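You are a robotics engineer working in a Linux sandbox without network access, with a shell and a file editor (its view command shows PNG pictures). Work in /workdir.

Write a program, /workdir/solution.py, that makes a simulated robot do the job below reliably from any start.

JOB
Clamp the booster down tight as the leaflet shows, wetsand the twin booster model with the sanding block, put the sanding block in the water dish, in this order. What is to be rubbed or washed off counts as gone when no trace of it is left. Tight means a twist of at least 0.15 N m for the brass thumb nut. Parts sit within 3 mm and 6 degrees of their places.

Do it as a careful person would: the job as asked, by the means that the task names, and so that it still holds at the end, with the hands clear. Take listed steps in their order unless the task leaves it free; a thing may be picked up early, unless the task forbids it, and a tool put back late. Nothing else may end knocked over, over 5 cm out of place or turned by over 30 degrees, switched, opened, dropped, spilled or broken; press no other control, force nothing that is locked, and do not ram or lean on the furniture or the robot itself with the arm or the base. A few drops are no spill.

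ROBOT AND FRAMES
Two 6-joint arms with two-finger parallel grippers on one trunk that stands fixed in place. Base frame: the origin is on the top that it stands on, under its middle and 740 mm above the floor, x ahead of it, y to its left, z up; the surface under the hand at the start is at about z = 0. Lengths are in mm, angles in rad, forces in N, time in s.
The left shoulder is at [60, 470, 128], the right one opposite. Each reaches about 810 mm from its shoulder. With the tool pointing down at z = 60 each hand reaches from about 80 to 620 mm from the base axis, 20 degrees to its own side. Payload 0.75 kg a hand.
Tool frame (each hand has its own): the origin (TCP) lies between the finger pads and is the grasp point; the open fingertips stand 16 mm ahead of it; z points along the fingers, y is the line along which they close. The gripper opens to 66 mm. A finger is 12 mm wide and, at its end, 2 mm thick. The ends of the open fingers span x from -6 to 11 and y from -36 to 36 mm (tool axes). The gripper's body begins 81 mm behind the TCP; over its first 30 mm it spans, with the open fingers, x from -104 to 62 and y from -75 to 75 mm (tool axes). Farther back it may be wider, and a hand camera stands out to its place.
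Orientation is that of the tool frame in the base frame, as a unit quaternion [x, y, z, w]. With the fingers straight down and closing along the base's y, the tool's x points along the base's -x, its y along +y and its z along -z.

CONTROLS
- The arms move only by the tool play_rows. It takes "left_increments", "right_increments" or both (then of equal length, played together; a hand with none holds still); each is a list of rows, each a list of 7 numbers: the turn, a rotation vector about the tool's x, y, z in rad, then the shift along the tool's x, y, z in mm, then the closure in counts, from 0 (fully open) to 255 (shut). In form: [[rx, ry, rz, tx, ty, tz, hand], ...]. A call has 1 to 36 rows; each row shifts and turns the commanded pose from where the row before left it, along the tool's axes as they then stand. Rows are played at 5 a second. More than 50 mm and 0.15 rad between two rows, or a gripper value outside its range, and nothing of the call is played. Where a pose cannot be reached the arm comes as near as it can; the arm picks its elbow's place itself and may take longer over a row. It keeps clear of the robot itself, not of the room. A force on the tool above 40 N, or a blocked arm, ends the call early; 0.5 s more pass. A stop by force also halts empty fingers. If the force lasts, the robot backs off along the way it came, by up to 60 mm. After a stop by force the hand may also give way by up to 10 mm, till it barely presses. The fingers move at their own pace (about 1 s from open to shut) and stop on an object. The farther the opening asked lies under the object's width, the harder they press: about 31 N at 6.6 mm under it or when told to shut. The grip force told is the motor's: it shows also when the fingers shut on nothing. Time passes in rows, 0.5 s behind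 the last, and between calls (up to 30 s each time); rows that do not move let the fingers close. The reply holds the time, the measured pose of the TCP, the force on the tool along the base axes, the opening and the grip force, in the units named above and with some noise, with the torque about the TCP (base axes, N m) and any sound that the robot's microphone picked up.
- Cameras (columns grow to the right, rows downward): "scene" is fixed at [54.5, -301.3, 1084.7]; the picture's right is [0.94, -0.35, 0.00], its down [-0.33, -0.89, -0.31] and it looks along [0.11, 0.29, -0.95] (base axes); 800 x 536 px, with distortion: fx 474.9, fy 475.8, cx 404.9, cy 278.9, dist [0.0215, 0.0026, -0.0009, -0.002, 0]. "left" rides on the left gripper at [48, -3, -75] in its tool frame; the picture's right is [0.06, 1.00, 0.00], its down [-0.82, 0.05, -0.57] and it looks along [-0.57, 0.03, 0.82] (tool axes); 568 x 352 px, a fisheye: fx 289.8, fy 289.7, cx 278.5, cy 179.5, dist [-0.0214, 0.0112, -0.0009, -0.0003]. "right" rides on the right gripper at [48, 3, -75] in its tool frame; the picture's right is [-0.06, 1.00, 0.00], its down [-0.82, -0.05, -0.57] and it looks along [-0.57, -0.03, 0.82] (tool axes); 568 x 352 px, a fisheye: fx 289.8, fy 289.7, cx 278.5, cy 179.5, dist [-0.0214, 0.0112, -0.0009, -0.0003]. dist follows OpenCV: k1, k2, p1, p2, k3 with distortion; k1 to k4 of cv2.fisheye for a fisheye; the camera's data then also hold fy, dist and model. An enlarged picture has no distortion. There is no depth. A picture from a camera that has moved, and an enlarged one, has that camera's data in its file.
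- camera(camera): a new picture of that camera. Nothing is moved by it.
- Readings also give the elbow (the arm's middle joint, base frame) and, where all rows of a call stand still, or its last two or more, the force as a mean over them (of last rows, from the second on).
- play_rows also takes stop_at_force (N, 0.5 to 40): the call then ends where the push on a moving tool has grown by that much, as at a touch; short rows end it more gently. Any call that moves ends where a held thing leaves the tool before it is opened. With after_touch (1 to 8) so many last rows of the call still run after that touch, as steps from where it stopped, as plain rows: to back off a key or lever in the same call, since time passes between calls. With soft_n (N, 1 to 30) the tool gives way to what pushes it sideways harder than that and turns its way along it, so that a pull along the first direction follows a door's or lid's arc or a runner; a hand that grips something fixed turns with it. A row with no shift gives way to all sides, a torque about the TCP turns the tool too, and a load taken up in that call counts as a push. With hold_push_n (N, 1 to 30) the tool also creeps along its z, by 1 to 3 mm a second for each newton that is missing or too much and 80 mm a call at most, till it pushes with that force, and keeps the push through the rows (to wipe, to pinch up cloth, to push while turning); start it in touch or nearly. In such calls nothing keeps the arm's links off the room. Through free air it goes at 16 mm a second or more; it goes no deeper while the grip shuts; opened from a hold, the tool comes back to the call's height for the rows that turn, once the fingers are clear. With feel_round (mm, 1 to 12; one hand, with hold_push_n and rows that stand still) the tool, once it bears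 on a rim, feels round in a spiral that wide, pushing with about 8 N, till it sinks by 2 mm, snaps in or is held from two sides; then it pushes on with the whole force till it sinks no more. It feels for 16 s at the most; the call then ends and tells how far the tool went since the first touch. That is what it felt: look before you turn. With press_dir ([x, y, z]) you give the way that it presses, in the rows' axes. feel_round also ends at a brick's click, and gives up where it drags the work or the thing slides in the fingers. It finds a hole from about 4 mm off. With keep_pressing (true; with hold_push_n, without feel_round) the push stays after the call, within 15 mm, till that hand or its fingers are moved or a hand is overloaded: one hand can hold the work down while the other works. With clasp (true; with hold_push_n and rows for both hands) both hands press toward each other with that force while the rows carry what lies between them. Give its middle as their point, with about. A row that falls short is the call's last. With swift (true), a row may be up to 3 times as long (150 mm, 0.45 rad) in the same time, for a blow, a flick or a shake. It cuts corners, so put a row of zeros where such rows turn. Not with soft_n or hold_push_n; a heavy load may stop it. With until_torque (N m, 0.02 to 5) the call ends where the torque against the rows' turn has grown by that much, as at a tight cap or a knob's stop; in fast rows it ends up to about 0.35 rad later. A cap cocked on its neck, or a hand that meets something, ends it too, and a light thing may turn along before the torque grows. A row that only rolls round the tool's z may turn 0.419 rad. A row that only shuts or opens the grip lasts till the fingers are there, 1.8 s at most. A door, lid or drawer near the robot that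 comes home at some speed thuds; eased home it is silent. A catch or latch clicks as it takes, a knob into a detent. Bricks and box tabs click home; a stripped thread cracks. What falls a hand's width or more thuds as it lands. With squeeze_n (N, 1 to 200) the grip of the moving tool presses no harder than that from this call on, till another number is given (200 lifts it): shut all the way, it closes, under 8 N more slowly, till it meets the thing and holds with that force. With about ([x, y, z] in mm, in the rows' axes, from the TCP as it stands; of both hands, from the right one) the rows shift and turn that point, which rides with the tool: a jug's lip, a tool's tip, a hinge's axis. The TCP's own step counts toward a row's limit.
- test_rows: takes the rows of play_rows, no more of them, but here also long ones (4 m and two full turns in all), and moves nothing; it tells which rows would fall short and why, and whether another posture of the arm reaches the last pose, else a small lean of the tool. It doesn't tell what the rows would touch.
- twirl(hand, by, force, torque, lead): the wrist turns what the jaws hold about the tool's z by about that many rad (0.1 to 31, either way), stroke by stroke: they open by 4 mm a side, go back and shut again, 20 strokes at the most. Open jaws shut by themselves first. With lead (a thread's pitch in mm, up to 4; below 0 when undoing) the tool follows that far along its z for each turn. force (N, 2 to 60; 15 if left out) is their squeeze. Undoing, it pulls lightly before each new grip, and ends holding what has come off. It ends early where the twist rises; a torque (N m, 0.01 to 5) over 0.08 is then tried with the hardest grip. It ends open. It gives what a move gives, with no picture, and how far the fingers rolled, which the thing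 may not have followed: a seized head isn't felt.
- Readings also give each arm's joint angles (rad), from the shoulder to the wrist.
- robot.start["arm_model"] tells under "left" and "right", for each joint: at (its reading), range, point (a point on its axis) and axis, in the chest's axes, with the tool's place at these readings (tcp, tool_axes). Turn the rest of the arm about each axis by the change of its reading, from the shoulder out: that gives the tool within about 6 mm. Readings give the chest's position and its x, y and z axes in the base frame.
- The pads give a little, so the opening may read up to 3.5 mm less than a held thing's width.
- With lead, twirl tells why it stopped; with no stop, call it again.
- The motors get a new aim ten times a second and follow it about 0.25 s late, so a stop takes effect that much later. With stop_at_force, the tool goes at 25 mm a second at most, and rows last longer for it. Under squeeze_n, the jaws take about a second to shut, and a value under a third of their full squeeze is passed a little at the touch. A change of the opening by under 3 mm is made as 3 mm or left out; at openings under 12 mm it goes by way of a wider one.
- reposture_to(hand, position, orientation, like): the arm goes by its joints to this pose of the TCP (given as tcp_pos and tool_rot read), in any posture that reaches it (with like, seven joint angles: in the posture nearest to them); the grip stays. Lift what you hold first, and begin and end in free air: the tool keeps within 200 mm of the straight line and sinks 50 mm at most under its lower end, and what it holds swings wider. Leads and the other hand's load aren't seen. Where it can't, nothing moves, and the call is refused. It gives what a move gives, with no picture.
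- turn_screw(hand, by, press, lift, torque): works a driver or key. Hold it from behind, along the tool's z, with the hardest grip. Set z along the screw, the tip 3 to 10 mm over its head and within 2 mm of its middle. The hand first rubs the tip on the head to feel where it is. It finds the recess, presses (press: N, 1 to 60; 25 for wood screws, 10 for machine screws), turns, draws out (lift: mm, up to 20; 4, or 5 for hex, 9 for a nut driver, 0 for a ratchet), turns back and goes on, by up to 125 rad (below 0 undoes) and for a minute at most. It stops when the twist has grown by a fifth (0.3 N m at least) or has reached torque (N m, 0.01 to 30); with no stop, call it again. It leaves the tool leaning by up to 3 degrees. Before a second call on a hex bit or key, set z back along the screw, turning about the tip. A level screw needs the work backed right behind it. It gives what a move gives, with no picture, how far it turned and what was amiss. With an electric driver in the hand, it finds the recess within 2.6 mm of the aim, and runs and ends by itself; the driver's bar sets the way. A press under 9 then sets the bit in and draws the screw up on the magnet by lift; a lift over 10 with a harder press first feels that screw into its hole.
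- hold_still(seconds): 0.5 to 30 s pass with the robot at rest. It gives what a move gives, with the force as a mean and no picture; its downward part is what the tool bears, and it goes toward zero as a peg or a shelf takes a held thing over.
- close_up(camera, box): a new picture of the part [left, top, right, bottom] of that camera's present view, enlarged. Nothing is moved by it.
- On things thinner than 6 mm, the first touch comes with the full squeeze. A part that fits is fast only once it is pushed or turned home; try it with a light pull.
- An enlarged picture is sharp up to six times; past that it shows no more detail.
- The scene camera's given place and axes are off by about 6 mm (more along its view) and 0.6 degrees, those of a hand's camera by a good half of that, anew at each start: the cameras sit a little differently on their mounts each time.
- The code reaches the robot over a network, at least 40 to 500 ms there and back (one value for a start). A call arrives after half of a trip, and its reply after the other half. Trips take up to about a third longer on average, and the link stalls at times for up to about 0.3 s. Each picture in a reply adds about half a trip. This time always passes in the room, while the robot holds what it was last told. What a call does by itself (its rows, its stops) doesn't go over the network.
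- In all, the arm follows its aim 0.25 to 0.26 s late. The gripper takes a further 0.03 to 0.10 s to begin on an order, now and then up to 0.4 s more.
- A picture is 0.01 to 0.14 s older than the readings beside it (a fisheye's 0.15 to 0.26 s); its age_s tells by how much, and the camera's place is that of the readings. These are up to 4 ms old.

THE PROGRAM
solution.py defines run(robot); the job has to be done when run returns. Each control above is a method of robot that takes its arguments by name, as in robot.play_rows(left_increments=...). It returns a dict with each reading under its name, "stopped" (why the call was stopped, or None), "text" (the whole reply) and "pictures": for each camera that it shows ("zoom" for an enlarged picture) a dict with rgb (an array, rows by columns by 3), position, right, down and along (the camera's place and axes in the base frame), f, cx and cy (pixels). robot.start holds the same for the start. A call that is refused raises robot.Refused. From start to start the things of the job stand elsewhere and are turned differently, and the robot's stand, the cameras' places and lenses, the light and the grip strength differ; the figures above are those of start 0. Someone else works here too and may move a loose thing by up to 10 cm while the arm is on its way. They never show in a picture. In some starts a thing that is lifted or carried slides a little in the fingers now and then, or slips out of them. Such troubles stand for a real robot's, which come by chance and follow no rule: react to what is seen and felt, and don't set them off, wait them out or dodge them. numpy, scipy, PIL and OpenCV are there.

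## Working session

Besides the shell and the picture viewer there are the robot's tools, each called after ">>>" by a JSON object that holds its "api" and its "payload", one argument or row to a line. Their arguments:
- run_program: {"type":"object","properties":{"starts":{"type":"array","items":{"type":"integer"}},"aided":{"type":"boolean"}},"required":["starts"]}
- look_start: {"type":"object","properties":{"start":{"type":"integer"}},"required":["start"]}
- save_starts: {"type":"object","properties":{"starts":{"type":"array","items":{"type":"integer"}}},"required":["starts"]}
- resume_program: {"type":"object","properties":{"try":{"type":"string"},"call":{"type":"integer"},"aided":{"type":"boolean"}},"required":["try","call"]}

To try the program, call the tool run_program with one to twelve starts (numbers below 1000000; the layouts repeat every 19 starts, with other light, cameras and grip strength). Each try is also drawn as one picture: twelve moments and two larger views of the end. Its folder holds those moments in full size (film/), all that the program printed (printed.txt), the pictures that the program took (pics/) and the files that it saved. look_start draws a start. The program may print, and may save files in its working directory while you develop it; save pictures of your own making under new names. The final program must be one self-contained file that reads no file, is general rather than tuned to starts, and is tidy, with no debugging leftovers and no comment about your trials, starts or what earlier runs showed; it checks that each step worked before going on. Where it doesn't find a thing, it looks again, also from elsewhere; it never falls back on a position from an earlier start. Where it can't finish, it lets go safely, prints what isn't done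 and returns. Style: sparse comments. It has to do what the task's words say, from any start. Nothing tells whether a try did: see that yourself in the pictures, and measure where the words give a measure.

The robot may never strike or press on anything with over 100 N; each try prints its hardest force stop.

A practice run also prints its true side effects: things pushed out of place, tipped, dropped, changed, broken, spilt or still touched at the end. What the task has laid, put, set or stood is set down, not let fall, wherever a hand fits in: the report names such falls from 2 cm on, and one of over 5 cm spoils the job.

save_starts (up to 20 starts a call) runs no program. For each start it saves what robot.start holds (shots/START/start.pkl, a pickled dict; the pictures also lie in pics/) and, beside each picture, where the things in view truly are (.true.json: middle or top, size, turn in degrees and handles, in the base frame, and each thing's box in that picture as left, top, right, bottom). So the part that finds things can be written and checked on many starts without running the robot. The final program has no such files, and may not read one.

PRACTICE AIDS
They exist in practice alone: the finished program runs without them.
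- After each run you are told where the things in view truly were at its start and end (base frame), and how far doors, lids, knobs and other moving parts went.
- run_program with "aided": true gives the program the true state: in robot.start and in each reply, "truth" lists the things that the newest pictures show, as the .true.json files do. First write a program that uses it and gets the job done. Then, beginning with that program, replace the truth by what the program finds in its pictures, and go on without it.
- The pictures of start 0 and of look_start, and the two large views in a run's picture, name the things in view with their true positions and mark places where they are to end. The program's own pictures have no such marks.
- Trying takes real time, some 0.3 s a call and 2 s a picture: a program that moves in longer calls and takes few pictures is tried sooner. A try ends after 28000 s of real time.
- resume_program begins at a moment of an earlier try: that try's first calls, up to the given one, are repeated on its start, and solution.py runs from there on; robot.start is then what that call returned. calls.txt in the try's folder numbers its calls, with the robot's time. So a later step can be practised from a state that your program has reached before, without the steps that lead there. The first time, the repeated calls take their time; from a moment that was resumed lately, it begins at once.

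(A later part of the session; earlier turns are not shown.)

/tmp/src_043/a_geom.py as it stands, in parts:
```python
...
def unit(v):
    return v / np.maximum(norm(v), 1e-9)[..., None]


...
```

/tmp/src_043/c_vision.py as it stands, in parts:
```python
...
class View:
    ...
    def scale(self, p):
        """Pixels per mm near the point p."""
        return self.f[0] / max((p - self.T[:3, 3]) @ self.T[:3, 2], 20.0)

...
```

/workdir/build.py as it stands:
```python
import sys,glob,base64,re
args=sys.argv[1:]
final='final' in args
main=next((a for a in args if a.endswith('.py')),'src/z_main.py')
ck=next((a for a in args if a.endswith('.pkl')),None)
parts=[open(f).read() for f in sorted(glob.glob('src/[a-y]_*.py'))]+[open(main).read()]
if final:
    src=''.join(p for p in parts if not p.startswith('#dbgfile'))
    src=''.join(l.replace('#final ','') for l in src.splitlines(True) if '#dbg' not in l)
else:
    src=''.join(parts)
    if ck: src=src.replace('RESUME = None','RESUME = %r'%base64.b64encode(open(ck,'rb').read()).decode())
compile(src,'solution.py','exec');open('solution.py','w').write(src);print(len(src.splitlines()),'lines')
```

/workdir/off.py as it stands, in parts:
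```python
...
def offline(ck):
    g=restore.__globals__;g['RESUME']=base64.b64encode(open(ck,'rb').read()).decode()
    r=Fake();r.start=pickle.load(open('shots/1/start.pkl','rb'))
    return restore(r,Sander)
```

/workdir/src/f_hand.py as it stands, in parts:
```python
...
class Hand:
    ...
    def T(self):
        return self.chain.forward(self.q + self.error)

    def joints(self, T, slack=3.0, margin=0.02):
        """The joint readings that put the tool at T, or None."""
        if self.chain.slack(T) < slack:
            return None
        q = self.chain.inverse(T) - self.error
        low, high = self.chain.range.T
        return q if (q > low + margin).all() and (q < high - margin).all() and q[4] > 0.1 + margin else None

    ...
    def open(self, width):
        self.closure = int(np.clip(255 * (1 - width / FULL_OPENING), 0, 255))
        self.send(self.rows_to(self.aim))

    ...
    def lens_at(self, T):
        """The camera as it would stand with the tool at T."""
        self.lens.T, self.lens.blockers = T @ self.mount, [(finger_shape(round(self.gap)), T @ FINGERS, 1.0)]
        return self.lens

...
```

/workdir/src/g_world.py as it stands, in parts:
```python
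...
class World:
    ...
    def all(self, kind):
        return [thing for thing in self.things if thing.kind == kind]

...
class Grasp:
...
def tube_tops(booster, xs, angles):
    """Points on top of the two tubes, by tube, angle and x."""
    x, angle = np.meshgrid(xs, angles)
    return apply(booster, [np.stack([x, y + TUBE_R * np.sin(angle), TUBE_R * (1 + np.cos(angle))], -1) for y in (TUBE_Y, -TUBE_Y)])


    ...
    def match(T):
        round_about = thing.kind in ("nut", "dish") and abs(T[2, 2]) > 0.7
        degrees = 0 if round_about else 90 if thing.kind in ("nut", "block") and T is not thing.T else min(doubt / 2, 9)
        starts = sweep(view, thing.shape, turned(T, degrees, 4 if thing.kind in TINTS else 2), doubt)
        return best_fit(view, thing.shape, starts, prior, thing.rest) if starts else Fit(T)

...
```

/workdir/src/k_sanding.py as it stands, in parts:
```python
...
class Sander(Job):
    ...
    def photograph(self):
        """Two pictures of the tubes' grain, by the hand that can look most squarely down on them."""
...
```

```bash
cd /workdir && cat src/k_sanding.py src/y_dbg.py src/z_main.py
```

```text
# ---------------------------------------------------------------- wet sanding

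ZONES = [(y, ends) for y in (TUBE_Y, -TUBE_Y) for ends in ((-40, -8), (22, 44))]
LIGHT_PUSH = 3.7
RUBBING = 3600.0  # push times way for each zone, in N mm


def grain(view, booster):
    """The fine pattern on top of both tubes, unrolled at 3 px a mm, without their seams."""
    strips, seen = unrolled(view, tube_tops(booster, np.arange(-65 * 3, 73 * 3) / 3, np.arange(-30, 31) / 3 / TUBE_R))
    for strip, mask in zip(strips, seen):
        strip[:] = cv2.GaussianBlur(strip, (0, 0), 0.9) - cv2.GaussianBlur(strip, (0, 0), 4.5)
        strip -= cv2.blur(strip, (36, 1))
        seams = strip[9:-9].mean(0)
        strip[:] = (strip - seams) * mask * ~ndimage.binary_dilation(np.abs(seams) > 0.02, iterations=6)
    return strips.astype(np.float32)


def traces(before, after):
    """For five stretches of each tube, the share of its first specks that is still there."""
    found, full = np.zeros((2, 2, 5))
    for tube, k in np.ndindex(full.shape):
        first, second = before[:, tube, 9:-9, 12 + 78 * k:90 + 78 * k]
        match = cv2.matchTemplate(after[:, tube, :, 78 * k:102 + 78 * k].mean(0), (first + second) / 2, cv2.TM_CCORR)
        found[tube, k], full[tube, k] = match.max(), (first * second).sum()
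    dbg('specks', full.round(2).tolist())  #dbg
    return found / np.maximum(full, 0.4 * np.abs(full).mean() + 1e-6)


class Sander(Job):
    def __init__(self, robot):
        super().__init__(robot)
        self.specks, self.due, self.rounds = None, dict.fromkeys(ZONES, RUBBING), 0
        self.facing, self.touch_height = np.eye(4), 4.0

    def photograph(self):
        """Two pictures of the tubes' grain, by the hand that can look most squarely down on them."""
        booster = self.world.all("booster")[0]
        tops = tube_tops(booster.T, np.linspace(-62, 70, 5), [0]).reshape(-1, 3)

        def squareness(way):
            lens = way[0].lens_at(way[1])
            return (unit(lens.T[:3, 3] - tops)[:, 2] * lens.inside(lens.pixels(tops), 25) * ~lens.hidden(tops)).min()

        for hand in self.hands:
            hand.open(FULL_OPENING)
        spots = [pose(booster.centre * [1, 1, 0], rot(EZ * bearing * DEG)) @ pose((-back, 0, height), DOWN)
                 for bearing, back, height in itertools.product(range(0, 360, 15), range(-10, 200, 30), (150, 190))]
        ways = sorted(((hand, T) for hand in self.hands for T in spots if hand.joints(T, 15, 0.2) is not None), key=squareness)
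        hand, goal = next(way for way in ways[::-1] if self.world.clearance(way[1], FULL_OPENING) > 15)
        self.travel(self.use(hand), goal)
        fit = self.find(hand.look(booster.outline(4)), booster)
        if fit.score < 0.35:
            raise Mishap("the booster is not where it was seen")
        views = [hand.look(tube_tops(fit.T, (-68, 76), (-1, 1)).reshape(-1, 3)) for _ in range(2)]
        dbg_snap(views, booster.T, fit.T); dbg('photo', hand.side, squareness((hand, goal)))  #dbg
        return np.array([grain(view, fit.T) for view in views])

    def on_tube(self, x, y, height=0.0):
        """The block's pose on a tube, a little to the outside to clear the struts between them."""
        return self.world.all("booster")[0].T @ shift(x, y + 2 * np.sign(y), 2 * TUBE_R + height)

    def take_block(self):
        block = self.world.all("block")[0]
        for hand in self.hands:
            if hand.load is block:
                self.check_hold(hand)
                if norm(offset(hand.hold, inv(hand.grasp.T)) * [1, 1, 1, 20, 20, 20]) < 6:
                    return hand
                self.put_aside(hand)
        facings = [np.eye(4), HALF_TURN]
        hand, i = self.fetch(block, [[self.on_tube(x, y) @ facing for y, ends in ZONES for x in ends] for facing in facings], 30)
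        self.facing = facings[i]
        return hand

    def in_dish(self, hand):
        """The block's pose on the dish's floor that suits the wrist best."""
        floor = self.world.all("dish")[0].T @ shift(z=DISH_FLOOR)
        poses = [floor @ turn(EZ, a * DEG) for a in range(0, 360, 10)]
        joints = [hand.joints(moved(T @ inv(hand.hold), 70 * EZ), 7, 0.2) for T in poses]
        ways = [(abs(q[5] - hand.q[5]), T) for q, T in zip(joints, poses) if q is not None]
        if not ways:
            raise Mishap(f"the {hand.side} arm does not reach the dish")
        return min(ways, key=lambda item: item[0])[1]

    def over_dish(self, hand):
        dish = self.world.all("dish")[0]
        self.travel(self.use(hand), moved(self.in_dish(hand) @ inv(hand.hold), 70 * EZ))
        view = hand.look(np.vstack([dish.outline(dish.doubt), apply(hand.T @ hand.hold, hand.load.shape.points)]))
        self.check_hold(hand, view)
        self.observe(hand, dish, view)
        goal = self.in_dish(hand)
        hand.move(moved(goal @ inv(hand.hold), 40 * EZ), 10)
        return goal

    def dip(self, hand):
        goal = self.over_dish(hand) @ inv(hand.hold)
        hand.move(moved(goal, 3 * EZ), 8)
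        self.robot.hold_still(seconds=1)
        hand.move(moved(goal, 45 * EZ), 8)

    def rub(self, hand, zone):
        """Short strokes, their height steered by how much more the tool bears than on the same stroke in free air."""
        (y, ends), push, due = zone, LIGHT_PUSH, self.due[zone]

        def tool(x, aside=0.0, height=0.0):
            return self.on_tube(x, y + aside, height) @ self.facing @ inv(hand.hold)

        self.travel(hand, tool(np.mean(ends), height=45))
        self.sight(hand, np.eye(4))
        inward = unit((hand.chain.shoulder - hand.T[:3, 3]) * [1, 1, 0]) @ self.on_tube(0, 0)[:3, :3]
        # The slant keeps shoulder and elbow sliding, so that their friction is the same on each stroke.
        track = np.linspace(*(ends if inward[0] > 0 else ends[::-1]), 6), np.linspace(-4, 4, 6) * inward[1]
        poses = [tool(*spot) for spot in zip(*track)]
        # Pushed away from the shoulder, the block tends to dig in.
        strokes, pushes, gains = (poses, poses[::-1]), (push, push - 1), (0.4, 0.2)
        clear = (self.touch_height + 5) * EZ
        hand.move(moved(poses[0], clear + 2 * EZ), 7)
        leads, idle, bears = np.tile(clear + EZ, (2, 1)), np.zeros(2), np.zeros(2)
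        for number in range(100):
            way = number % 2
            order = [way, 1 - way, way] if due - self.due[zone] > 500 and bears.max() < push + 2 else [way]
            force = hand.stroke([(strokes[k], leads[k]) for k in order])[2]
            miss = offset(strokes[way][-1], hand.T)[:3]
            if number < 6:
                leads[way] += 0.7 * (miss + clear)
                idle[way] = force if number < 4 else (force + idle[way]) / 2
                continue
            bears[way] = force - idle[way]
            leads[way, :2] = np.clip(leads[way, :2] + 0.4 * miss[:2], -12, 12)
            if bears.max() < 1:
                leads[:, 2] -= 0.6
            else:
                leads[way, 2] += np.clip(gains[way] * (bears[way] - pushes[way]), -1, 3)
                self.due[zone] -= np.clip(bears[order], 0, push).sum() * np.ptp(ends)
            dbg('rub', number, len(order), 'bears %.1f' % bears[way], 'miss', miss, 'lead', leads[way], round(self.due[zone]))  #dbg
            if miss[2] > 8 or self.due[zone] <= 0:
                break
        hand.move(moved(hand.T, 25 * EZ), 8, free=False)
        if self.due[zone] > 0:
            self.touch_height = 4.0
            raise Mishap("the block does not bear on the tube")
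        self.touch_height = max(-miss[2], 0)

    def sand(self):
        """Too much rubbing wears through the primer, so only stretches with specks left get a little more."""
        if self.specks is None:
            self.specks = self.photograph()
        for self.rounds in range(self.rounds, 3):
            for zone in ZONES:
                if self.due[zone] > 0:
                    hand = self.take_block()
                    self.dip(hand)
                    self.rub(hand, zone)
                    checkpoint(self, 'zone')  #dbg
            self.leave_block()
            left = traces(self.specks, self.photograph())
            dbg('traces', (100 * left).round().tolist())  #dbg
            specked = left[:, [[0, 1, 2], [2, 3, 4]]].max(-1).ravel() > 0.35
            if not specked.any():
                return
            self.due = dict(zip(ZONES, specked * RUBBING / 4))
        print("Not done: specks may be left on the booster")

    def block_in_dish(self):
        block, dish = self.world.all("block")[0], self.world.all("dish")[0]
        return norm((block.centre - dish.centre)[:2]) < 28

    def leave_block(self):
        if any(hand.load for hand in self.hands) or not self.block_in_dish():
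            hand = self.take_block()
            block, goal = hand.load, self.over_dish(hand)
            hand.move(moved(goal @ inv(hand.hold), 6 * EZ), 6)
            hand.press(2, 10)
            dbg('in dish, above by', self.height_over(hand, goal))  #dbg
            self.release(hand, 60)
            self.observe(hand, block)
        if not self.block_in_dish():
            raise Mishap("the block is not in the dish")
#dbgfile
import pickle, time, base64
np.set_printoptions(precision=1, suppress=True, linewidth=220)
DBG = dict(calls=0, pics=0, fits=[], job=None, verbose=False, t=0)
def dbg(*a): print(f"[{DBG['calls']}]", *a, file=LOGFILE, flush=True)
LOGFILE = open('log.txt', 'w')
def fmt(T): return f"{T[:3,3]} ypr{Rotation.from_matrix(T[:3,:3]).as_euler('ZYX',degrees=True)}"
def dbg_call(hand, options):
    r = hand.reply
    if r['stopped'] or 'short' in r['text'] or DBG['verbose'] or set(options) - {'until_torque'}:
        extra = [l for l in r['text'].split('\n') if not l.startswith(('t:', 'left_', 'right_', 'chest', 'stops so')) and 'joints allow' not in l]
        if not getattr(hand, 'quiet', 0): dbg(hand.side[0], {k: v for k, v in options.items() if k != 'press_dir'}, 'at', hand.T[:3, 3], 'f', hand.force, 'gap', hand.gap, ' '.join(extra)[:330])
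def dbg_view(view, gap=0): view.call = DBG['calls']; view.gap = round(gap)
def dbg_fit(view, thing, fit, *more):
    DBG['fits'].append(dict(call=getattr(view, 'call', DBG['calls']), kind=thing.kind, cam=view.T.copy(), T=fit.T, guess=thing.T.copy(), score=fit.score, tool=getattr(view, 'tool', None), gap=getattr(view, 'gap', 14), blockers=[(next((k for k, s in SHAPES.items() if s is b[0]), None), b[1]) for b in view.blockers]))
    dbg('fit', thing.kind, f'{fit.score:.2f}/{fit.sight:.2f}', *(more or (fmt(fit.T), 'moved', offset(fit.T, thing.T)[:3])))
class Counted:
    def __init__(s, robot): s.r = robot; s.start = robot.start; s.Refused = robot.Refused
    def __getattr__(s, name):
        def call(**kw):
            DBG['calls'] += 1
            out = getattr(s.r, name)(**kw); DBG['t'] = out.get('t', DBG['t'])
            if 'truth' in out: DBG['truth'] = out['truth']
            return out
        return call
KINDS = {'cradle plate': 'plate', 'twin booster model': 'booster', 'blue saddle': 'saddle', 'orange clamp bar': 'bar', 'brass thumb nut': 'nut', 'sanding block': 'block', 'water dish': 'dish', 'sanding board': 'board'}
def truth_world(world, truth):
    world.things = []
    for t in truth:
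        if t['name'] in KINDS:
            th = Thing(KINDS[t['name']], pose((*t['centre'][:2], t['centre'][2] - SHAPES[KINDS[t['name']]].centre[2]), rot(EZ * t['yaw'] * DEG)), 8.0)
            if th.kind == 'board': world.board = th
            else: world.things.append(th)
def checkpoint(job, name):
    w = job.world
    keep = lambda o, skip: {k: v for k, v in vars(o).items() if k not in skip}
    state = dict(calls=DBG['calls'], name=name, board=w.board.T, things=[keep(t, ('shape',)) for t in w.things], job=keep(job, ('robot', 'world', 'hands', 'scene_lens')),
                 start={k: v for k, v in job.robot.start.items() if k in ('arm_model', 'chest position')}, lens={k: {**p, 'rgb': np.zeros((*p['rgb'].shape[:2], 0))} for k, p in job.robot.start['pictures'].items()},
                 hands=[dict(keep(h, ('robot', 'chain', 'lens', 'load', 'grasp', 'reply')), load=w.things.index(h.load) if h.load else None, grasp=vars(h.grasp) if h.load else None) for h in job.hands])
    pickle.dump(state, open(f"ck_{DBG['calls']}.pkl", 'wb')); dbg('CHECKPOINT', name, 't', DBG['t'], 'cpu', round(time.process_time()))
def restore(robot, make):
    state = pickle.loads(base64.b64decode(RESUME))
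    robot.start = {**robot.start, **state['start'], 'pictures': state['lens']}
    job = make(robot); w = job.world; DBG['calls'] = state['calls']
    w.board = Thing('board', state['board'])
    for d in state['things']:
        t = Thing(d['kind'], d['T']); vars(t).update(d); w.things.append(t)
    vars(job).update(state['job'])
    if 'zones' in state['job']: job.specks = None
    if 'calibrated' not in state['job']: job.calibrated = True; job.done -= 1
    for h, d in zip(job.hands, state['hands']):
        vars(h).update(d); h.load = w.things[d['load']] if d['load'] is not None else None
        if h.load: h.grasp = Grasp((0, 0, 0), EX, 0); vars(h.grasp).update(d['grasp'])
    return job
def dbg_snap(views, T, fitted): pickle.dump(([dict(rgb=v.rgb, T=v.T, f=v.f, c=v.c) for v in views], T, fitted), open(f"snap_{DBG['calls']}.pkl", 'wb'))
def dbg_trouble(name, trouble):
    import traceback
    dbg('MISHAP', name, repr(trouble), '' if isinstance(trouble, Mishap) else traceback.format_exc()[-600:])
    pickle.dump(DBG['fits'], open('fits.pkl', 'wb'))
def dbg_end(): pickle.dump(DBG['fits'], open('fits.pkl', 'wb')); dbg('END t', DBG['t'], 'cpu', round(time.process_time()))
RESUME = None


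# ---------------------------------------------------------------- the whole job

def attempt(job, name, step):
    """Does the step. After a mishap it frees the hands, looks again and tries again."""
    for number in range(8):
        try:
            if number:
                job.free_hands()
            if not job.calibrated:
                job.get_bearings()
            if number or job.world.missing():
                job.survey(afresh=number in (3, 5, 7), close=number in (3, 4, 7))
                if not number: checkpoint(job, 'survey')  #dbg
            step()
            return True
        except Exception as trouble:
            print(f"{name}: {trouble}")
            dbg_trouble(name, trouble)  #dbg
    return False


def run(robot):
    robot = Counted(robot)  #dbg
    job = Sander(robot) if not RESUME else restore(robot, Sander)  #dbg
    #final job = Sander(robot)
    steps = [(f"fitting a {kind}", functools.partial(job.fit, kind, seat, entry)) for kind, seat, entry in SEATS]
    steps += [("sanding", job.sand), ("putting the block in the dish", job.leave_block)]
    for number, (name, step) in enumerate(steps):
        if number < getattr(job, 'done', 0): continue  #dbg
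        if not attempt(job, name, step):
            print("Not done:", "; ".join(name for name, _ in steps[number:]))
            break
        job.done = number + 1; checkpoint(job, name)  #dbg
    for hand in job.hands:
            job.free_hands()
            job.park(hand, 0)
    dbg_end()  #dbg
```

```bash
cd /workdir && for d in runs/043_*; do echo $d $(grep END $d/log.txt) $(ls $d/pics | wc -l) $(stat -c %y $d/printed.txt | cut -c1-19); done; cat lg.sh; cat t40.py; nproc; df -h . | tail -1
```

```text
runs/043_start109 [655] END t 1202.6 cpu 259 430 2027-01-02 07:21:41
runs/043_start114 [833] END t 1680.7 cpu 103 234 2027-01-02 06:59:09
runs/043_start115 [343] END t 633.5 cpu 343 330 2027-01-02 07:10:39
runs/043_start117 [677] END t 1282.2 cpu 151 310 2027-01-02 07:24:33
runs/043_start118 [1066] END t 1958.6 cpu 543 908 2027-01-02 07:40:07
runs/043_start119 [865] END t 1754.8 cpu 87 236 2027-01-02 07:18:32
runs/043_start123 [858] END t 1716.3 cpu 89 260 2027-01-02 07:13:00
runs/043_start130 [820] END t 1891.7 cpu 87 214 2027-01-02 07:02:18
runs/043_start131 [847] END t 2009.9 cpu 88 244 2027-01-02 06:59:53
runs/043_start132 [914] END t 1823.1 cpu 97 246 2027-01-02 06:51:10
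runs/043_start202 [1710] END t 3884.8 cpu 284 498 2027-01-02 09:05:28
runs/043_start222 [893] END t 1902.8 cpu 442 630 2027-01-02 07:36:42
#!/bin/bash
grep -v -E "candidate|survey|adjust|tips" runs/$1*/log.txt | sed -E 's/ypr//; s/ +/ /g; s/the commanded pose now.*//; s/\[ /[/g' | grep -v -E "${2:-zzzz}" | cut -c1-${3:-180}
from dev import *
import sys,glob
rows=[]
for f in sys.argv[1:]:
    vs,T,fitted=pickle.load(open(f,'rb'))
    views=[]
    for v in vs:
        V=View(dict(rgb=v['rgb'],position=v['T'][:3,3],right=v['T'][:3,0],down=v['T'][:3,1],along=v['T'][:3,2],f=v['f'][0],cx=v['c'][0],cy=v['c'][1]));views.append(V)
    g=np.mean([grain(V,fitted) for V in views],0)
    im=np.clip(128+np.vstack(list(g))*1500,0,255).astype(np.uint8)
    im=cv2.cvtColor(cv2.resize(im,None,fx=2,fy=2),cv2.COLOR_GRAY2RGB)
    uv=views[0].pixels(apply(fitted,[(0,0,30)]))[0].astype(int)
    rgb=np.pad(views[0].rgb,((300,300),(300,300),(0,0)))
    crop=rgb[uv[1]+300-122:uv[1]+300+122,uv[0]+300-200:uv[0]+300+200]
    rows.append(np.hstack([im,crop]))
cv2.imwrite('v/m.png',np.vstack(rows)[...,::-1])
2
/dev/vda        252G  4.5G   77G   6% /
```

```bash
cd /workdir && ls -l --time-style=full-iso runs/043_start132/*.pkl | awk '{print $7, $9}' | sort | head -30; ls -l --time-style=full-iso runs/043_start132/pics | awk '{print $7, $9}' | sort | sed -n '2p;$p'; ls runs/043_start132; for d in runs/04[012]_* runs/036_*; do echo $d $(grep END $d/log.txt) $(ls $d/pics | wc -l) $(stat -c %y $d/printed.txt | cut -c1-19); done
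```

```text
06:54:40.419069894 runs/043_start132/ck_81.pkl
06:56:22.407405322 runs/043_start132/ck_115.pkl
06:58:57.676176518 runs/043_start132/ck_178.pkl
07:01:57.572421360 runs/043_start132/ck_216.pkl
07:03:27.165009962 runs/043_start132/ck_255.pkl
07:06:12.580721546 runs/043_start132/ck_317.pkl
07:07:54.890590094 runs/043_start132/ck_354.pkl
07:12:45.326893980 runs/043_start132/ck_440.pkl
07:18:36.747694335 runs/043_start132/ck_554.pkl
07:18:46.058468175 runs/043_start132/snap_559.pkl
07:26:49.466866785 runs/043_start132/ck_624.pkl
07:37:24.354718482 runs/043_start132/ck_721.pkl
07:44:02.779021077 runs/043_start132/ck_793.pkl
07:53:23.608465343 runs/043_start132/ck_885.pkl
07:53:34.661471149 runs/043_start132/snap_890.pkl
07:53:34.709148383 runs/043_start132/ck_890.pkl
07:54:01.148176564 runs/043_start132/ck_903.pkl
07:54:15.368772955 runs/043_start132/fits.pkl
00:00:00.000000000 000_left.json
00:00:00.000000000 966_zoom.png
calls.txt
ck_115.pkl
ck_178.pkl
ck_216.pkl
ck_255.pkl
ck_317.pkl
ck_354.pkl
ck_440.pkl
ck_554.pkl
ck_624.pkl
ck_721.pkl
ck_793.pkl
ck_81.pkl
ck_885.pkl
ck_890.pkl
ck_903.pkl
film
film.png
fits.pkl
log.txt
pics
printed.txt
snap_559.pkl
snap_890.pkl
solution.py
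runs/040_start110 [448] END t 866.1 cpu 7 16 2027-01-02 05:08:22
runs/041_start120 [826] END t 1717.1 cpu 72 202 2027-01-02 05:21:43
runs/041_start21 [941] END t 2303.1 cpu 109 260 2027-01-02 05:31:43
runs/042_start109 [176] END t 266.8 cpu 34 164 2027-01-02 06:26:45
runs/042_start13 [156] END t 229.2 cpu 16 146 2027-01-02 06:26:45
runs/042_start2 [154] END t 199.9 cpu 16 142 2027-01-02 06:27:00
runs/042_start202 [124] END t 165.7 cpu 14 104 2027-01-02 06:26:59
runs/042_start222 [129] END t 218.4 cpu 16 114 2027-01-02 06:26:45
runs/042_start223 [129] END t 173.7 cpu 15 114 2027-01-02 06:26:45
runs/036_start100 24 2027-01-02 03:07:49
runs/036_start101 [829] END t 2239.5 cpu 107 250 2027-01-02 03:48:52
runs/036_start102 24 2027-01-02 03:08:12
runs/036_start103 26 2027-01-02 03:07:49
runs/036_start104 26 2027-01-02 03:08:03
runs/036_start105 26 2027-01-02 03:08:03
runs/036_start106 26 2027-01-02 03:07:48
runs/036_start107 22 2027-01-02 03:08:19
runs/036_start108 22 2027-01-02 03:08:03
runs/036_start109 [66] END t 120.3 cpu 48 46 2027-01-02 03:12:03
runs/036_start110 [690] END t 1702.7 cpu 216 306 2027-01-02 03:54:25
runs/036_start111 18 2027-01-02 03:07:49
```

```bash
cd /workdir && for d in runs/043_* runs/041_* runs/036_start101 runs/036_start110; do echo $d $(ls -l --time-style=full-iso $d/*.pkl $d/solution.py $d/film.png | awk '{print substr($7,1,8)}' | sort | sed -n '1p;2p;$p') $(stat -c %y $d/solution.py $d/film.png $d/log.txt | cut -c12-19); done; ls -l --time-style=full-iso runs/043_start202/*.pkl | awk '{print $7, $9}' | sort
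```

```text
runs/043_start109 00:00:00 06:51:10 07:21:57 06:51:10 00:00:00 07:21:57
runs/043_start114 00:00:00 06:51:38 07:48:21 06:51:38 00:00:00 07:48:21
runs/043_start115 00:00:00 06:51:39 07:10:46 06:51:39 00:00:00 07:10:46
runs/043_start117 00:00:00 06:51:25 07:24:57 06:51:25 00:00:00 07:24:57
runs/043_start118 00:00:00 06:51:41 07:40:29 06:51:41 00:00:00 07:40:29
runs/043_start119 00:00:00 06:51:11 07:50:58 06:51:11 00:00:00 07:50:58
runs/043_start123 00:00:00 06:51:51 07:49:48 06:51:51 00:00:00 07:49:48
runs/043_start130 00:00:00 06:51:26 07:56:05 06:51:26 00:00:00 07:56:05
runs/043_start131 00:00:00 06:51:34 08:07:04 06:51:34 00:00:00 08:07:04
runs/043_start132 00:00:00 06:51:10 07:54:15 06:51:10 00:00:00 07:54:15
runs/043_start202 00:00:00 06:51:10 09:06:13 06:51:10 00:00:00 09:06:13
runs/043_start222 00:00:00 06:51:24 07:36:57 06:51:24 00:00:00 07:36:57
runs/041_start120 00:00:00 05:21:43 06:06:40 05:21:43 00:00:00 06:06:40
runs/041_start21 00:00:00 05:21:43 06:21:13 05:21:43 00:00:00 06:21:13
runs/036_start101 00:00:00 03:08:20 04:23:51 03:08:20 00:00:00 04:23:51
runs/036_start110 00:00:00 03:08:38 03:54:43 03:08:38 00:00:00 03:54:43
06:58:09.462593391 runs/043_start202/ck_114.pkl
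07:03:20.170225389 runs/043_start202/ck_215.pkl
07:04:49.262610254 runs/043_start202/ck_251.pkl
07:06:16.960426569 runs/043_start202/ck_286.pkl
07:14:05.592368750 runs/043_start202/ck_437.pkl
07:16:20.775599911 runs/043_start202/ck_501.pkl
07:17:46.942514622 runs/043_start202/ck_536.pkl
07:23:29.505138752 runs/043_start202/ck_627.pkl
07:28:23.111424585 runs/043_start202/ck_706.pkl
07:28:36.385269149 runs/043_start202/snap_714.pkl
07:35:42.965503613 runs/043_start202/ck_785.pkl
07:43:01.375748868 runs/043_start202/ck_844.pkl
07:48:22.671502277 runs/043_start202/ck_893.pkl
07:55:36.528398255 runs/043_start202/ck_950.pkl
07:55:53.051708144 runs/043_start202/snap_958.pkl
08:01:27.743902084 runs/043_start202/ck_1013.pkl
08:08:17.669230875 runs/043_start202/ck_1072.pkl
08:12:59.634735582 runs/043_start202/ck_1115.pkl
08:13:18.490288459 runs/043_start202/snap_1123.pkl
08:19:39.732086104 runs/043_start202/ck_1201.pkl
08:27:11.261572523 runs/043_start202/ck_1284.pkl
08:32:42.850832685 runs/043_start202/ck_1333.pkl
08:40:10.161750015 runs/043_start202/ck_1410.pkl
08:40:25.772390601 runs/043_start202/snap_1418.pkl
08:46:06.882130711 runs/043_start202/ck_1470.pkl
08:52:47.776526183 runs/043_start202/ck_1525.pkl
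08:58:01.932819735 runs/043_start202/ck_1592.pkl
09:05:12.862870910 runs/043_start202/ck_1675.pkl
09:05:28.031418120 runs/043_start202/snap_1683.pkl
09:05:28.072939299 runs/043_start202/ck_1683.pkl
09:06:03.024283948 runs/043_start202/ck_1699.pkl
09:06:13.506917491 runs/043_start202/fits.pkl
```

```bash
cd /workdir && ls -l --time-style=full-iso *.py src/*.py v/* /tmp/src_043 | awk '{print $6, substr($7,1,8), $9}' | sort | tail -40; ls -ld --time-style=full-iso runs/043_* runs/042_* runs/041_* | awk '{print $6, substr($7,1,8), $9}'; ls -lt --time-style=full-iso /tmp/bash_jobs.*/ | awk '{print $6, substr($7,1,8)}' | head -120 | tr '\n' ';'
```

```text
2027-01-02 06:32:14 t28.py
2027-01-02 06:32:34 t29.py
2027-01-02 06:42:35 t30.py
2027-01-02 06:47:05 t22.py
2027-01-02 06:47:05 t31.py
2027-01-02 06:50:44 a_geom.py
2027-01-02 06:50:44 b_shapes.py
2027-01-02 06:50:44 base0.py
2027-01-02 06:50:44 c_vision.py
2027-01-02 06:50:44 d_search.py
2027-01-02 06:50:44 e.py
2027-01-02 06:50:44 e_kin.py
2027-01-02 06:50:44 f_hand.py
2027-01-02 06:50:44 g_world.py
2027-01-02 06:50:44 h_cell.py
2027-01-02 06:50:44 i_handling.py
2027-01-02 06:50:44 j_job.py
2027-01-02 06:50:44 k_sanding.py
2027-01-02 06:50:44 x0.py
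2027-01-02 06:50:44 y_dbg.py
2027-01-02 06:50:44 z_main.py
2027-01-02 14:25:32 t32.py
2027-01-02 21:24:18 t40.py
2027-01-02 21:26:28 v/m.png
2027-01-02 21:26:52 t41.py
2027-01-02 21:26:56 v/held.png
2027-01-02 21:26:59 v/free.png
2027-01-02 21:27:54 src/b_shapes.py
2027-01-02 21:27:54 t42.py
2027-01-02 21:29:20 t43.py
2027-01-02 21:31:20 src/f_hand.py
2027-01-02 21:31:20 src/g_world.py
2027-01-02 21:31:20 src/h_cell.py
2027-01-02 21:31:20 src/i_handling.py
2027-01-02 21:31:20 src/z_main.py
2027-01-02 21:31:20 t44.py
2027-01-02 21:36:42 solution.py
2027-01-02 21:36:42 src/j_job.py
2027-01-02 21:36:42 src/k_sanding.py
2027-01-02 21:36:42 src/y_dbg.py
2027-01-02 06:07:24 runs/041_start120
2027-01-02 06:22:07 runs/041_start21
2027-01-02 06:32:04 runs/042_start109
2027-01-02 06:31:07 runs/042_start13
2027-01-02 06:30:58 runs/042_start2
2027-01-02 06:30:11 runs/042_start202
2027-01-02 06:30:48 runs/042_start222
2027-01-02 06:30:11 runs/042_start223
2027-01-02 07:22:46 runs/043_start109
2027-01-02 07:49:05 runs/043_start114
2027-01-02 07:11:06 runs/043_start115
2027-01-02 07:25:34 runs/043_start117
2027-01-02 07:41:29 runs/043_start118
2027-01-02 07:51:43 runs/043_start119
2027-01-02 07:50:32 runs/043_start123
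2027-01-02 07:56:51 runs/043_start130
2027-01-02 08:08:05 runs/043_start131
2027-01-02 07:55:02 runs/043_start132
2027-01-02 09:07:37 runs/043_start202
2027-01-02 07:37:39 runs/043_start222
 ;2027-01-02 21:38:03;
```

```bash
cd /workdir && cat dev.py off.py ed.py; cat t43.py | head -40; cat rub.py
```

```text
import json,glob,os,sys,pickle,time
import numpy as np
from PIL import Image
np.set_printoptions(precision=2,suppress=True,linewidth=200)
def load_src(pattern='/workdir/src/[a-y]_*.py'):
    src=''.join(open(f).read() for f in sorted(glob.glob(pattern))).replace("open('log.txt', 'w')","__import__('sys').stdout")
    g={'__name__':'sol'}
    exec(compile(src,'sol','exec'),g)
    return g
globals().update({k:v for k,v in load_src().items() if not k.startswith('__')})
def loadpic(path):
    j=json.load(open(path.replace('.png','.json')))
    j['rgb']=np.array(Image.open(path).convert('RGB'))
    return j
def V(run,n):
    return View(loadpic(glob.glob(f'/workdir/runs/{run}*/pics/{n:03d}_*.png')[0]))
def draw(view,items,k=1,img=None):
    img=cv2.resize(view.rgb,None,fx=k,fy=k,interpolation=cv2.INTER_CUBIC) if img is None else img
    cols=[(255,0,0),(0,255,0),(255,0,255),(0,255,255),(255,255,0)]
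    for i,(shape,T) in enumerate(items):
        P,t,w=edge_points(view,shape,T,700)
        for u in view.pixels(apply(T,P)):
            x,y=np.round((u+.5)*k-.5).astype(int)
            img[max(y,0):y+1+(k>1),max(x,0):x+1+(k>1)]=cols[i%5]
    return img
def sheet(imgs,out,cols=3,w=None):
    if w: imgs=[cv2.resize(i,(w,int(i.shape[0]*w/i.shape[1])),interpolation=cv2.INTER_AREA) for i in imgs]
    W=max(i.shape[1] for i in imgs);H=max(i.shape[0] for i in imgs)
    rows=(len(imgs)+cols-1)//cols
    M=np.zeros((H*rows,W*cols,3),np.uint8)
    for k,i in enumerate(imgs): M[(k//cols)*H:(k//cols)*H+i.shape[0],(k%cols)*W:(k%cols)*W+i.shape[1]]=i
    Image.fromarray(M).save(out)
def rectify(view,T,o,ex,ey,xr,yr,k=10,grid=5):
    xs=np.arange(xr[0],xr[1],1/k);ys=np.arange(yr[1],yr[0],-1/k)
    P=np.array(o,float)+xs[None,:,None]*np.array(ex)+ys[:,None,None]*np.array(ey)
    im=sample(view.rgb,view.pixels(apply(T,P))).copy()
    for x in range(int(np.ceil(xr[0]/grid))*grid,int(xr[1]),grid):
        c=int(round((x-xr[0])*k));im[::4,c]=(255,0,0)
        if x%(2*grid)==0: cv2.putText(im,str(x),(c+2,12),0,.4,(255,0,0),1)
    for y in range(int(np.floor(yr[1]/grid))*grid,int(yr[0]),-grid):
        c=int(round((yr[1]-y)*k));im[min(c,len(im)-1),::4]=(255,0,0)
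        if y%(2*grid)==0: cv2.putText(im,str(y),(2,c-2),0,.4,(255,0,0),1)
    return im
def fmt(T):
    return f"p={T[:3,3]} ypr={Rotation.from_matrix(T[:3,:3]).as_euler('ZYX',degrees=True)}"
def plot(series,w=300,h=200,xr=None,yr=None,title='',line=False):
    im=np.full((h,w,3),255,np.uint8)
    X=np.concatenate([np.asarray(s[0],float) for s in series]);Y=np.concatenate([np.asarray(s[1],float) for s in series])
    xr=xr or (X.min(),X.max()+1e-9);yr=yr or (Y.min(),Y.max()+1e-9)
    px=lambda x,y:(int(8+(x-xr[0])/(xr[1]-xr[0])*(w-16)),int(h-8-(y-yr[0])/(yr[1]-yr[0])*(h-24)))
    cv2.line(im,px(xr[0],0),px(xr[1],0),(200,200,200));cv2.line(im,px(0,yr[0]),px(0,yr[1]),(200,200,200))
    cols=[(220,0,0),(0,150,0),(0,0,220),(200,0,200),(0,160,160),(0,0,0)]
    for k,s in enumerate(series):
        P=[px(x,y) for x,y in zip(s[0],s[1])]
        for p in P: cv2.circle(im,p,2,cols[k%6],-1)
        if line:
            for a,b in zip(P,P[1:]): cv2.line(im,a,b,cols[k%6])
    cv2.putText(im,f'{title} x{xr[0]:.3g}..{xr[1]:.3g} y{yr[0]:.3g}..{yr[1]:.3g}',(2,11),0,.36,(0,0,0));cv2.rectangle(im,(0,0),(w-1,h-1),(0,0,0))
    return im
def rundir(run): return glob.glob(f'/workdir/runs/{run}*')[0]
def zoomfile(run,call):
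    calls=[int(l.split()[0]) for l in open(rundir(run)+'/calls.txt') if 'close_up' in l]
    files=sorted(glob.glob(rundir(run)+'/pics/*_zoom.png'),key=lambda p:int(os.path.basename(p).split('_')[0]))
    return dict(zip(calls[::-1],files[::-1]))[call]
def fitview(run,f):
    v=View(loadpic(zoomfile(run,f['call'])));v.T=f['cam'];v.tool=f['tool']
    v.blockers=[(SHAPES[k] if k else finger_shape(f.get('gap',14)),T,1.) for k,T in f['blockers']]
    return v
def fits_of(run): return pickle.load(open(rundir(run)+'/fits.pkl','rb'))
from dev import *
class Fake:
    Refused=Exception
def offline(ck):
    g=restore.__globals__;g['RESUME']=base64.b64encode(open(ck,'rb').read()).decode()
    r=Fake();r.start=pickle.load(open('shots/1/start.pkl','rb'))
    return restore(r,Sander)
def sub(p,*pairs):
    p='/workdir/src/'+p;s=open(p).read()
    for a,b in zip(pairs[::2],pairs[1::2]):
        assert s.count(a)==1,(p,a,s.count(a));s=s.replace(a,b)
    open(p,'w').write(s)
def block(p,start,end,new):
    p='/workdir/src/'+p;s=open(p).read();a=s.index(start);b=s.index(end,a+1) if end else len(s)
    open(p,'w').write(s[:a]+new+s[b:])
from off import *
j=offline('runs/043_start202/ck_114.pkl')
for h in j.hands:
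    h.error*=0
    print(h.side,h.chain.span,h.chain.range.round(2).tolist())
    for where,spin in (((45,460,260),170),((45,420,240),165),((45,430,230),160)):
        T=j.folded(h,*where)@turn(EZ,h.sign*spin*DEG);print(where,h.chain.slack(T).round(),h.chain.inverse(T))
import re,sys,glob
for f in sorted(glob.glob(f'runs/{sys.argv[1]}*/log.txt')):
    z=[];out=[]
    for l in open(f):
        m=re.search(r'rub (\d+) (\d) bears (\S+) miss \[(.*?)\] lead \[(.*?)\]',l)
        if m: z.append((int(m[1]),int(m[2]),float(m[3]),m[4].split(),m[5].split()))
        elif z:
            k=next((i for i,r in enumerate(z) if r[2]>1),0)
            print(f.split('/')[1][4:],'n',z[-1][0],'touch@',z[k][0],'h',z[k][3][2],z[-1][3][2],'lead',' '.join(z[-2][4]),'|',' '.join(z[-1][4]))
            for w in (0,1): print('   ',' '.join('%.0f'%max(r[2],0) for r in z[k:] if r[0]%2==w))
            z=[]
```

```bash
cd /workdir && cat > t45.py <<'E'
from off import *
import re
for d in sorted(glob.glob('runs/043_*')):
    cks=[(int(m[1])) for m in (re.match(r'\[(\d+)\] CHECKPOINT fitting',l) for l in open(d+'/log.txt')) if m]
    if not cks: continue
    j=offline(f'{d}/ck_{cks[-1]}.pkl')
    b=j.world.all('booster')[0]
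    if b.seat is None: continue
    class Stop(Exception): pass
    def travel(hand,goal):
        lens=hand.lens_at(goal); tops=tube_tops(b.T,np.linspace(-62,70,5),[0]).reshape(-1,3)
        print(d,hand.side,goal[:3,3].round(),'sq',unit(lens.T[:3,3]-tops)[:,2].min().round(2),'px/mm',[round(lens.scale(p),2) for p in tops[[0,4]]],hand.joints(goal).round(1)); raise Stop
    j.travel=travel; j.use=lambda h:h
    for h in j.hands: h.open=lambda w,h=h: setattr(h,'gap',w)
    t=time.time()
    try: j.photograph()
    except Stop: print('   ',round(time.time()-t,1))
E
python t45.py
```

```text
runs/043_start114 right [ 325. -128.  190.] sq 0.9 px/mm [np.float64(1.46), np.float64(1.44)] [ 0.9  0.3  1.4  0.   1.5 -0.6]
    0.1
runs/043_start117 right [ 315. -142.  190.] sq 0.86 px/mm [np.float64(1.38), np.float64(1.3)] [ 0.9  0.2  1.5  0.   1.5 -0.7]
    0.1
runs/043_start119 right [303. -67. 190.] sq 0.91 px/mm [np.float64(1.46), np.float64(1.44)] [1.  0.4 1.1 0.  1.6 1.1]
    0.2
runs/043_start123 right [324. -82. 190.] sq 0.9 px/mm [np.float64(1.72), np.float64(1.76)] [ 1.   0.4  1.1 -0.   1.6 -0.1]
    0.1
runs/043_start130 right [286. -66. 190.] sq 0.9 px/mm [np.float64(1.74), np.float64(1.79)] [ 1.1  0.4  1.2 -0.   1.5 -0.2]
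    0.1
runs/043_start131 right [331. -48. 190.] sq 0.91 px/mm [np.float64(1.6), np.float64(1.65)] [ 1.   0.5  0.9 -0.1  1.7  1. ]
    0.1
runs/043_start132 right [322. -52. 150.] sq 0.87 px/mm [np.float64(2.03), np.float64(2.1)] [1.  0.5 1.1 0.  1.5 1. ]
    0.1
runs/043_start202 right [ 271. -132.  150.] sq 0.87 px/mm [np.float64(1.97), np.float64(2.1)] [1.  0.2 1.6 0.  1.3 2.8]
    0.1
runs/043_start222 left [284.   5. 190.] sq 0.87 px/mm [np.float64(1.58), np.float64(1.53)] [1.1 0.6 0.8 0.  1.7 1.1]
    0.1
```

```bash
cd /workdir && python build.py && rm -rf /tmp/src_044 && cp -r src /tmp/src_044
```

```text
2124 lines
```

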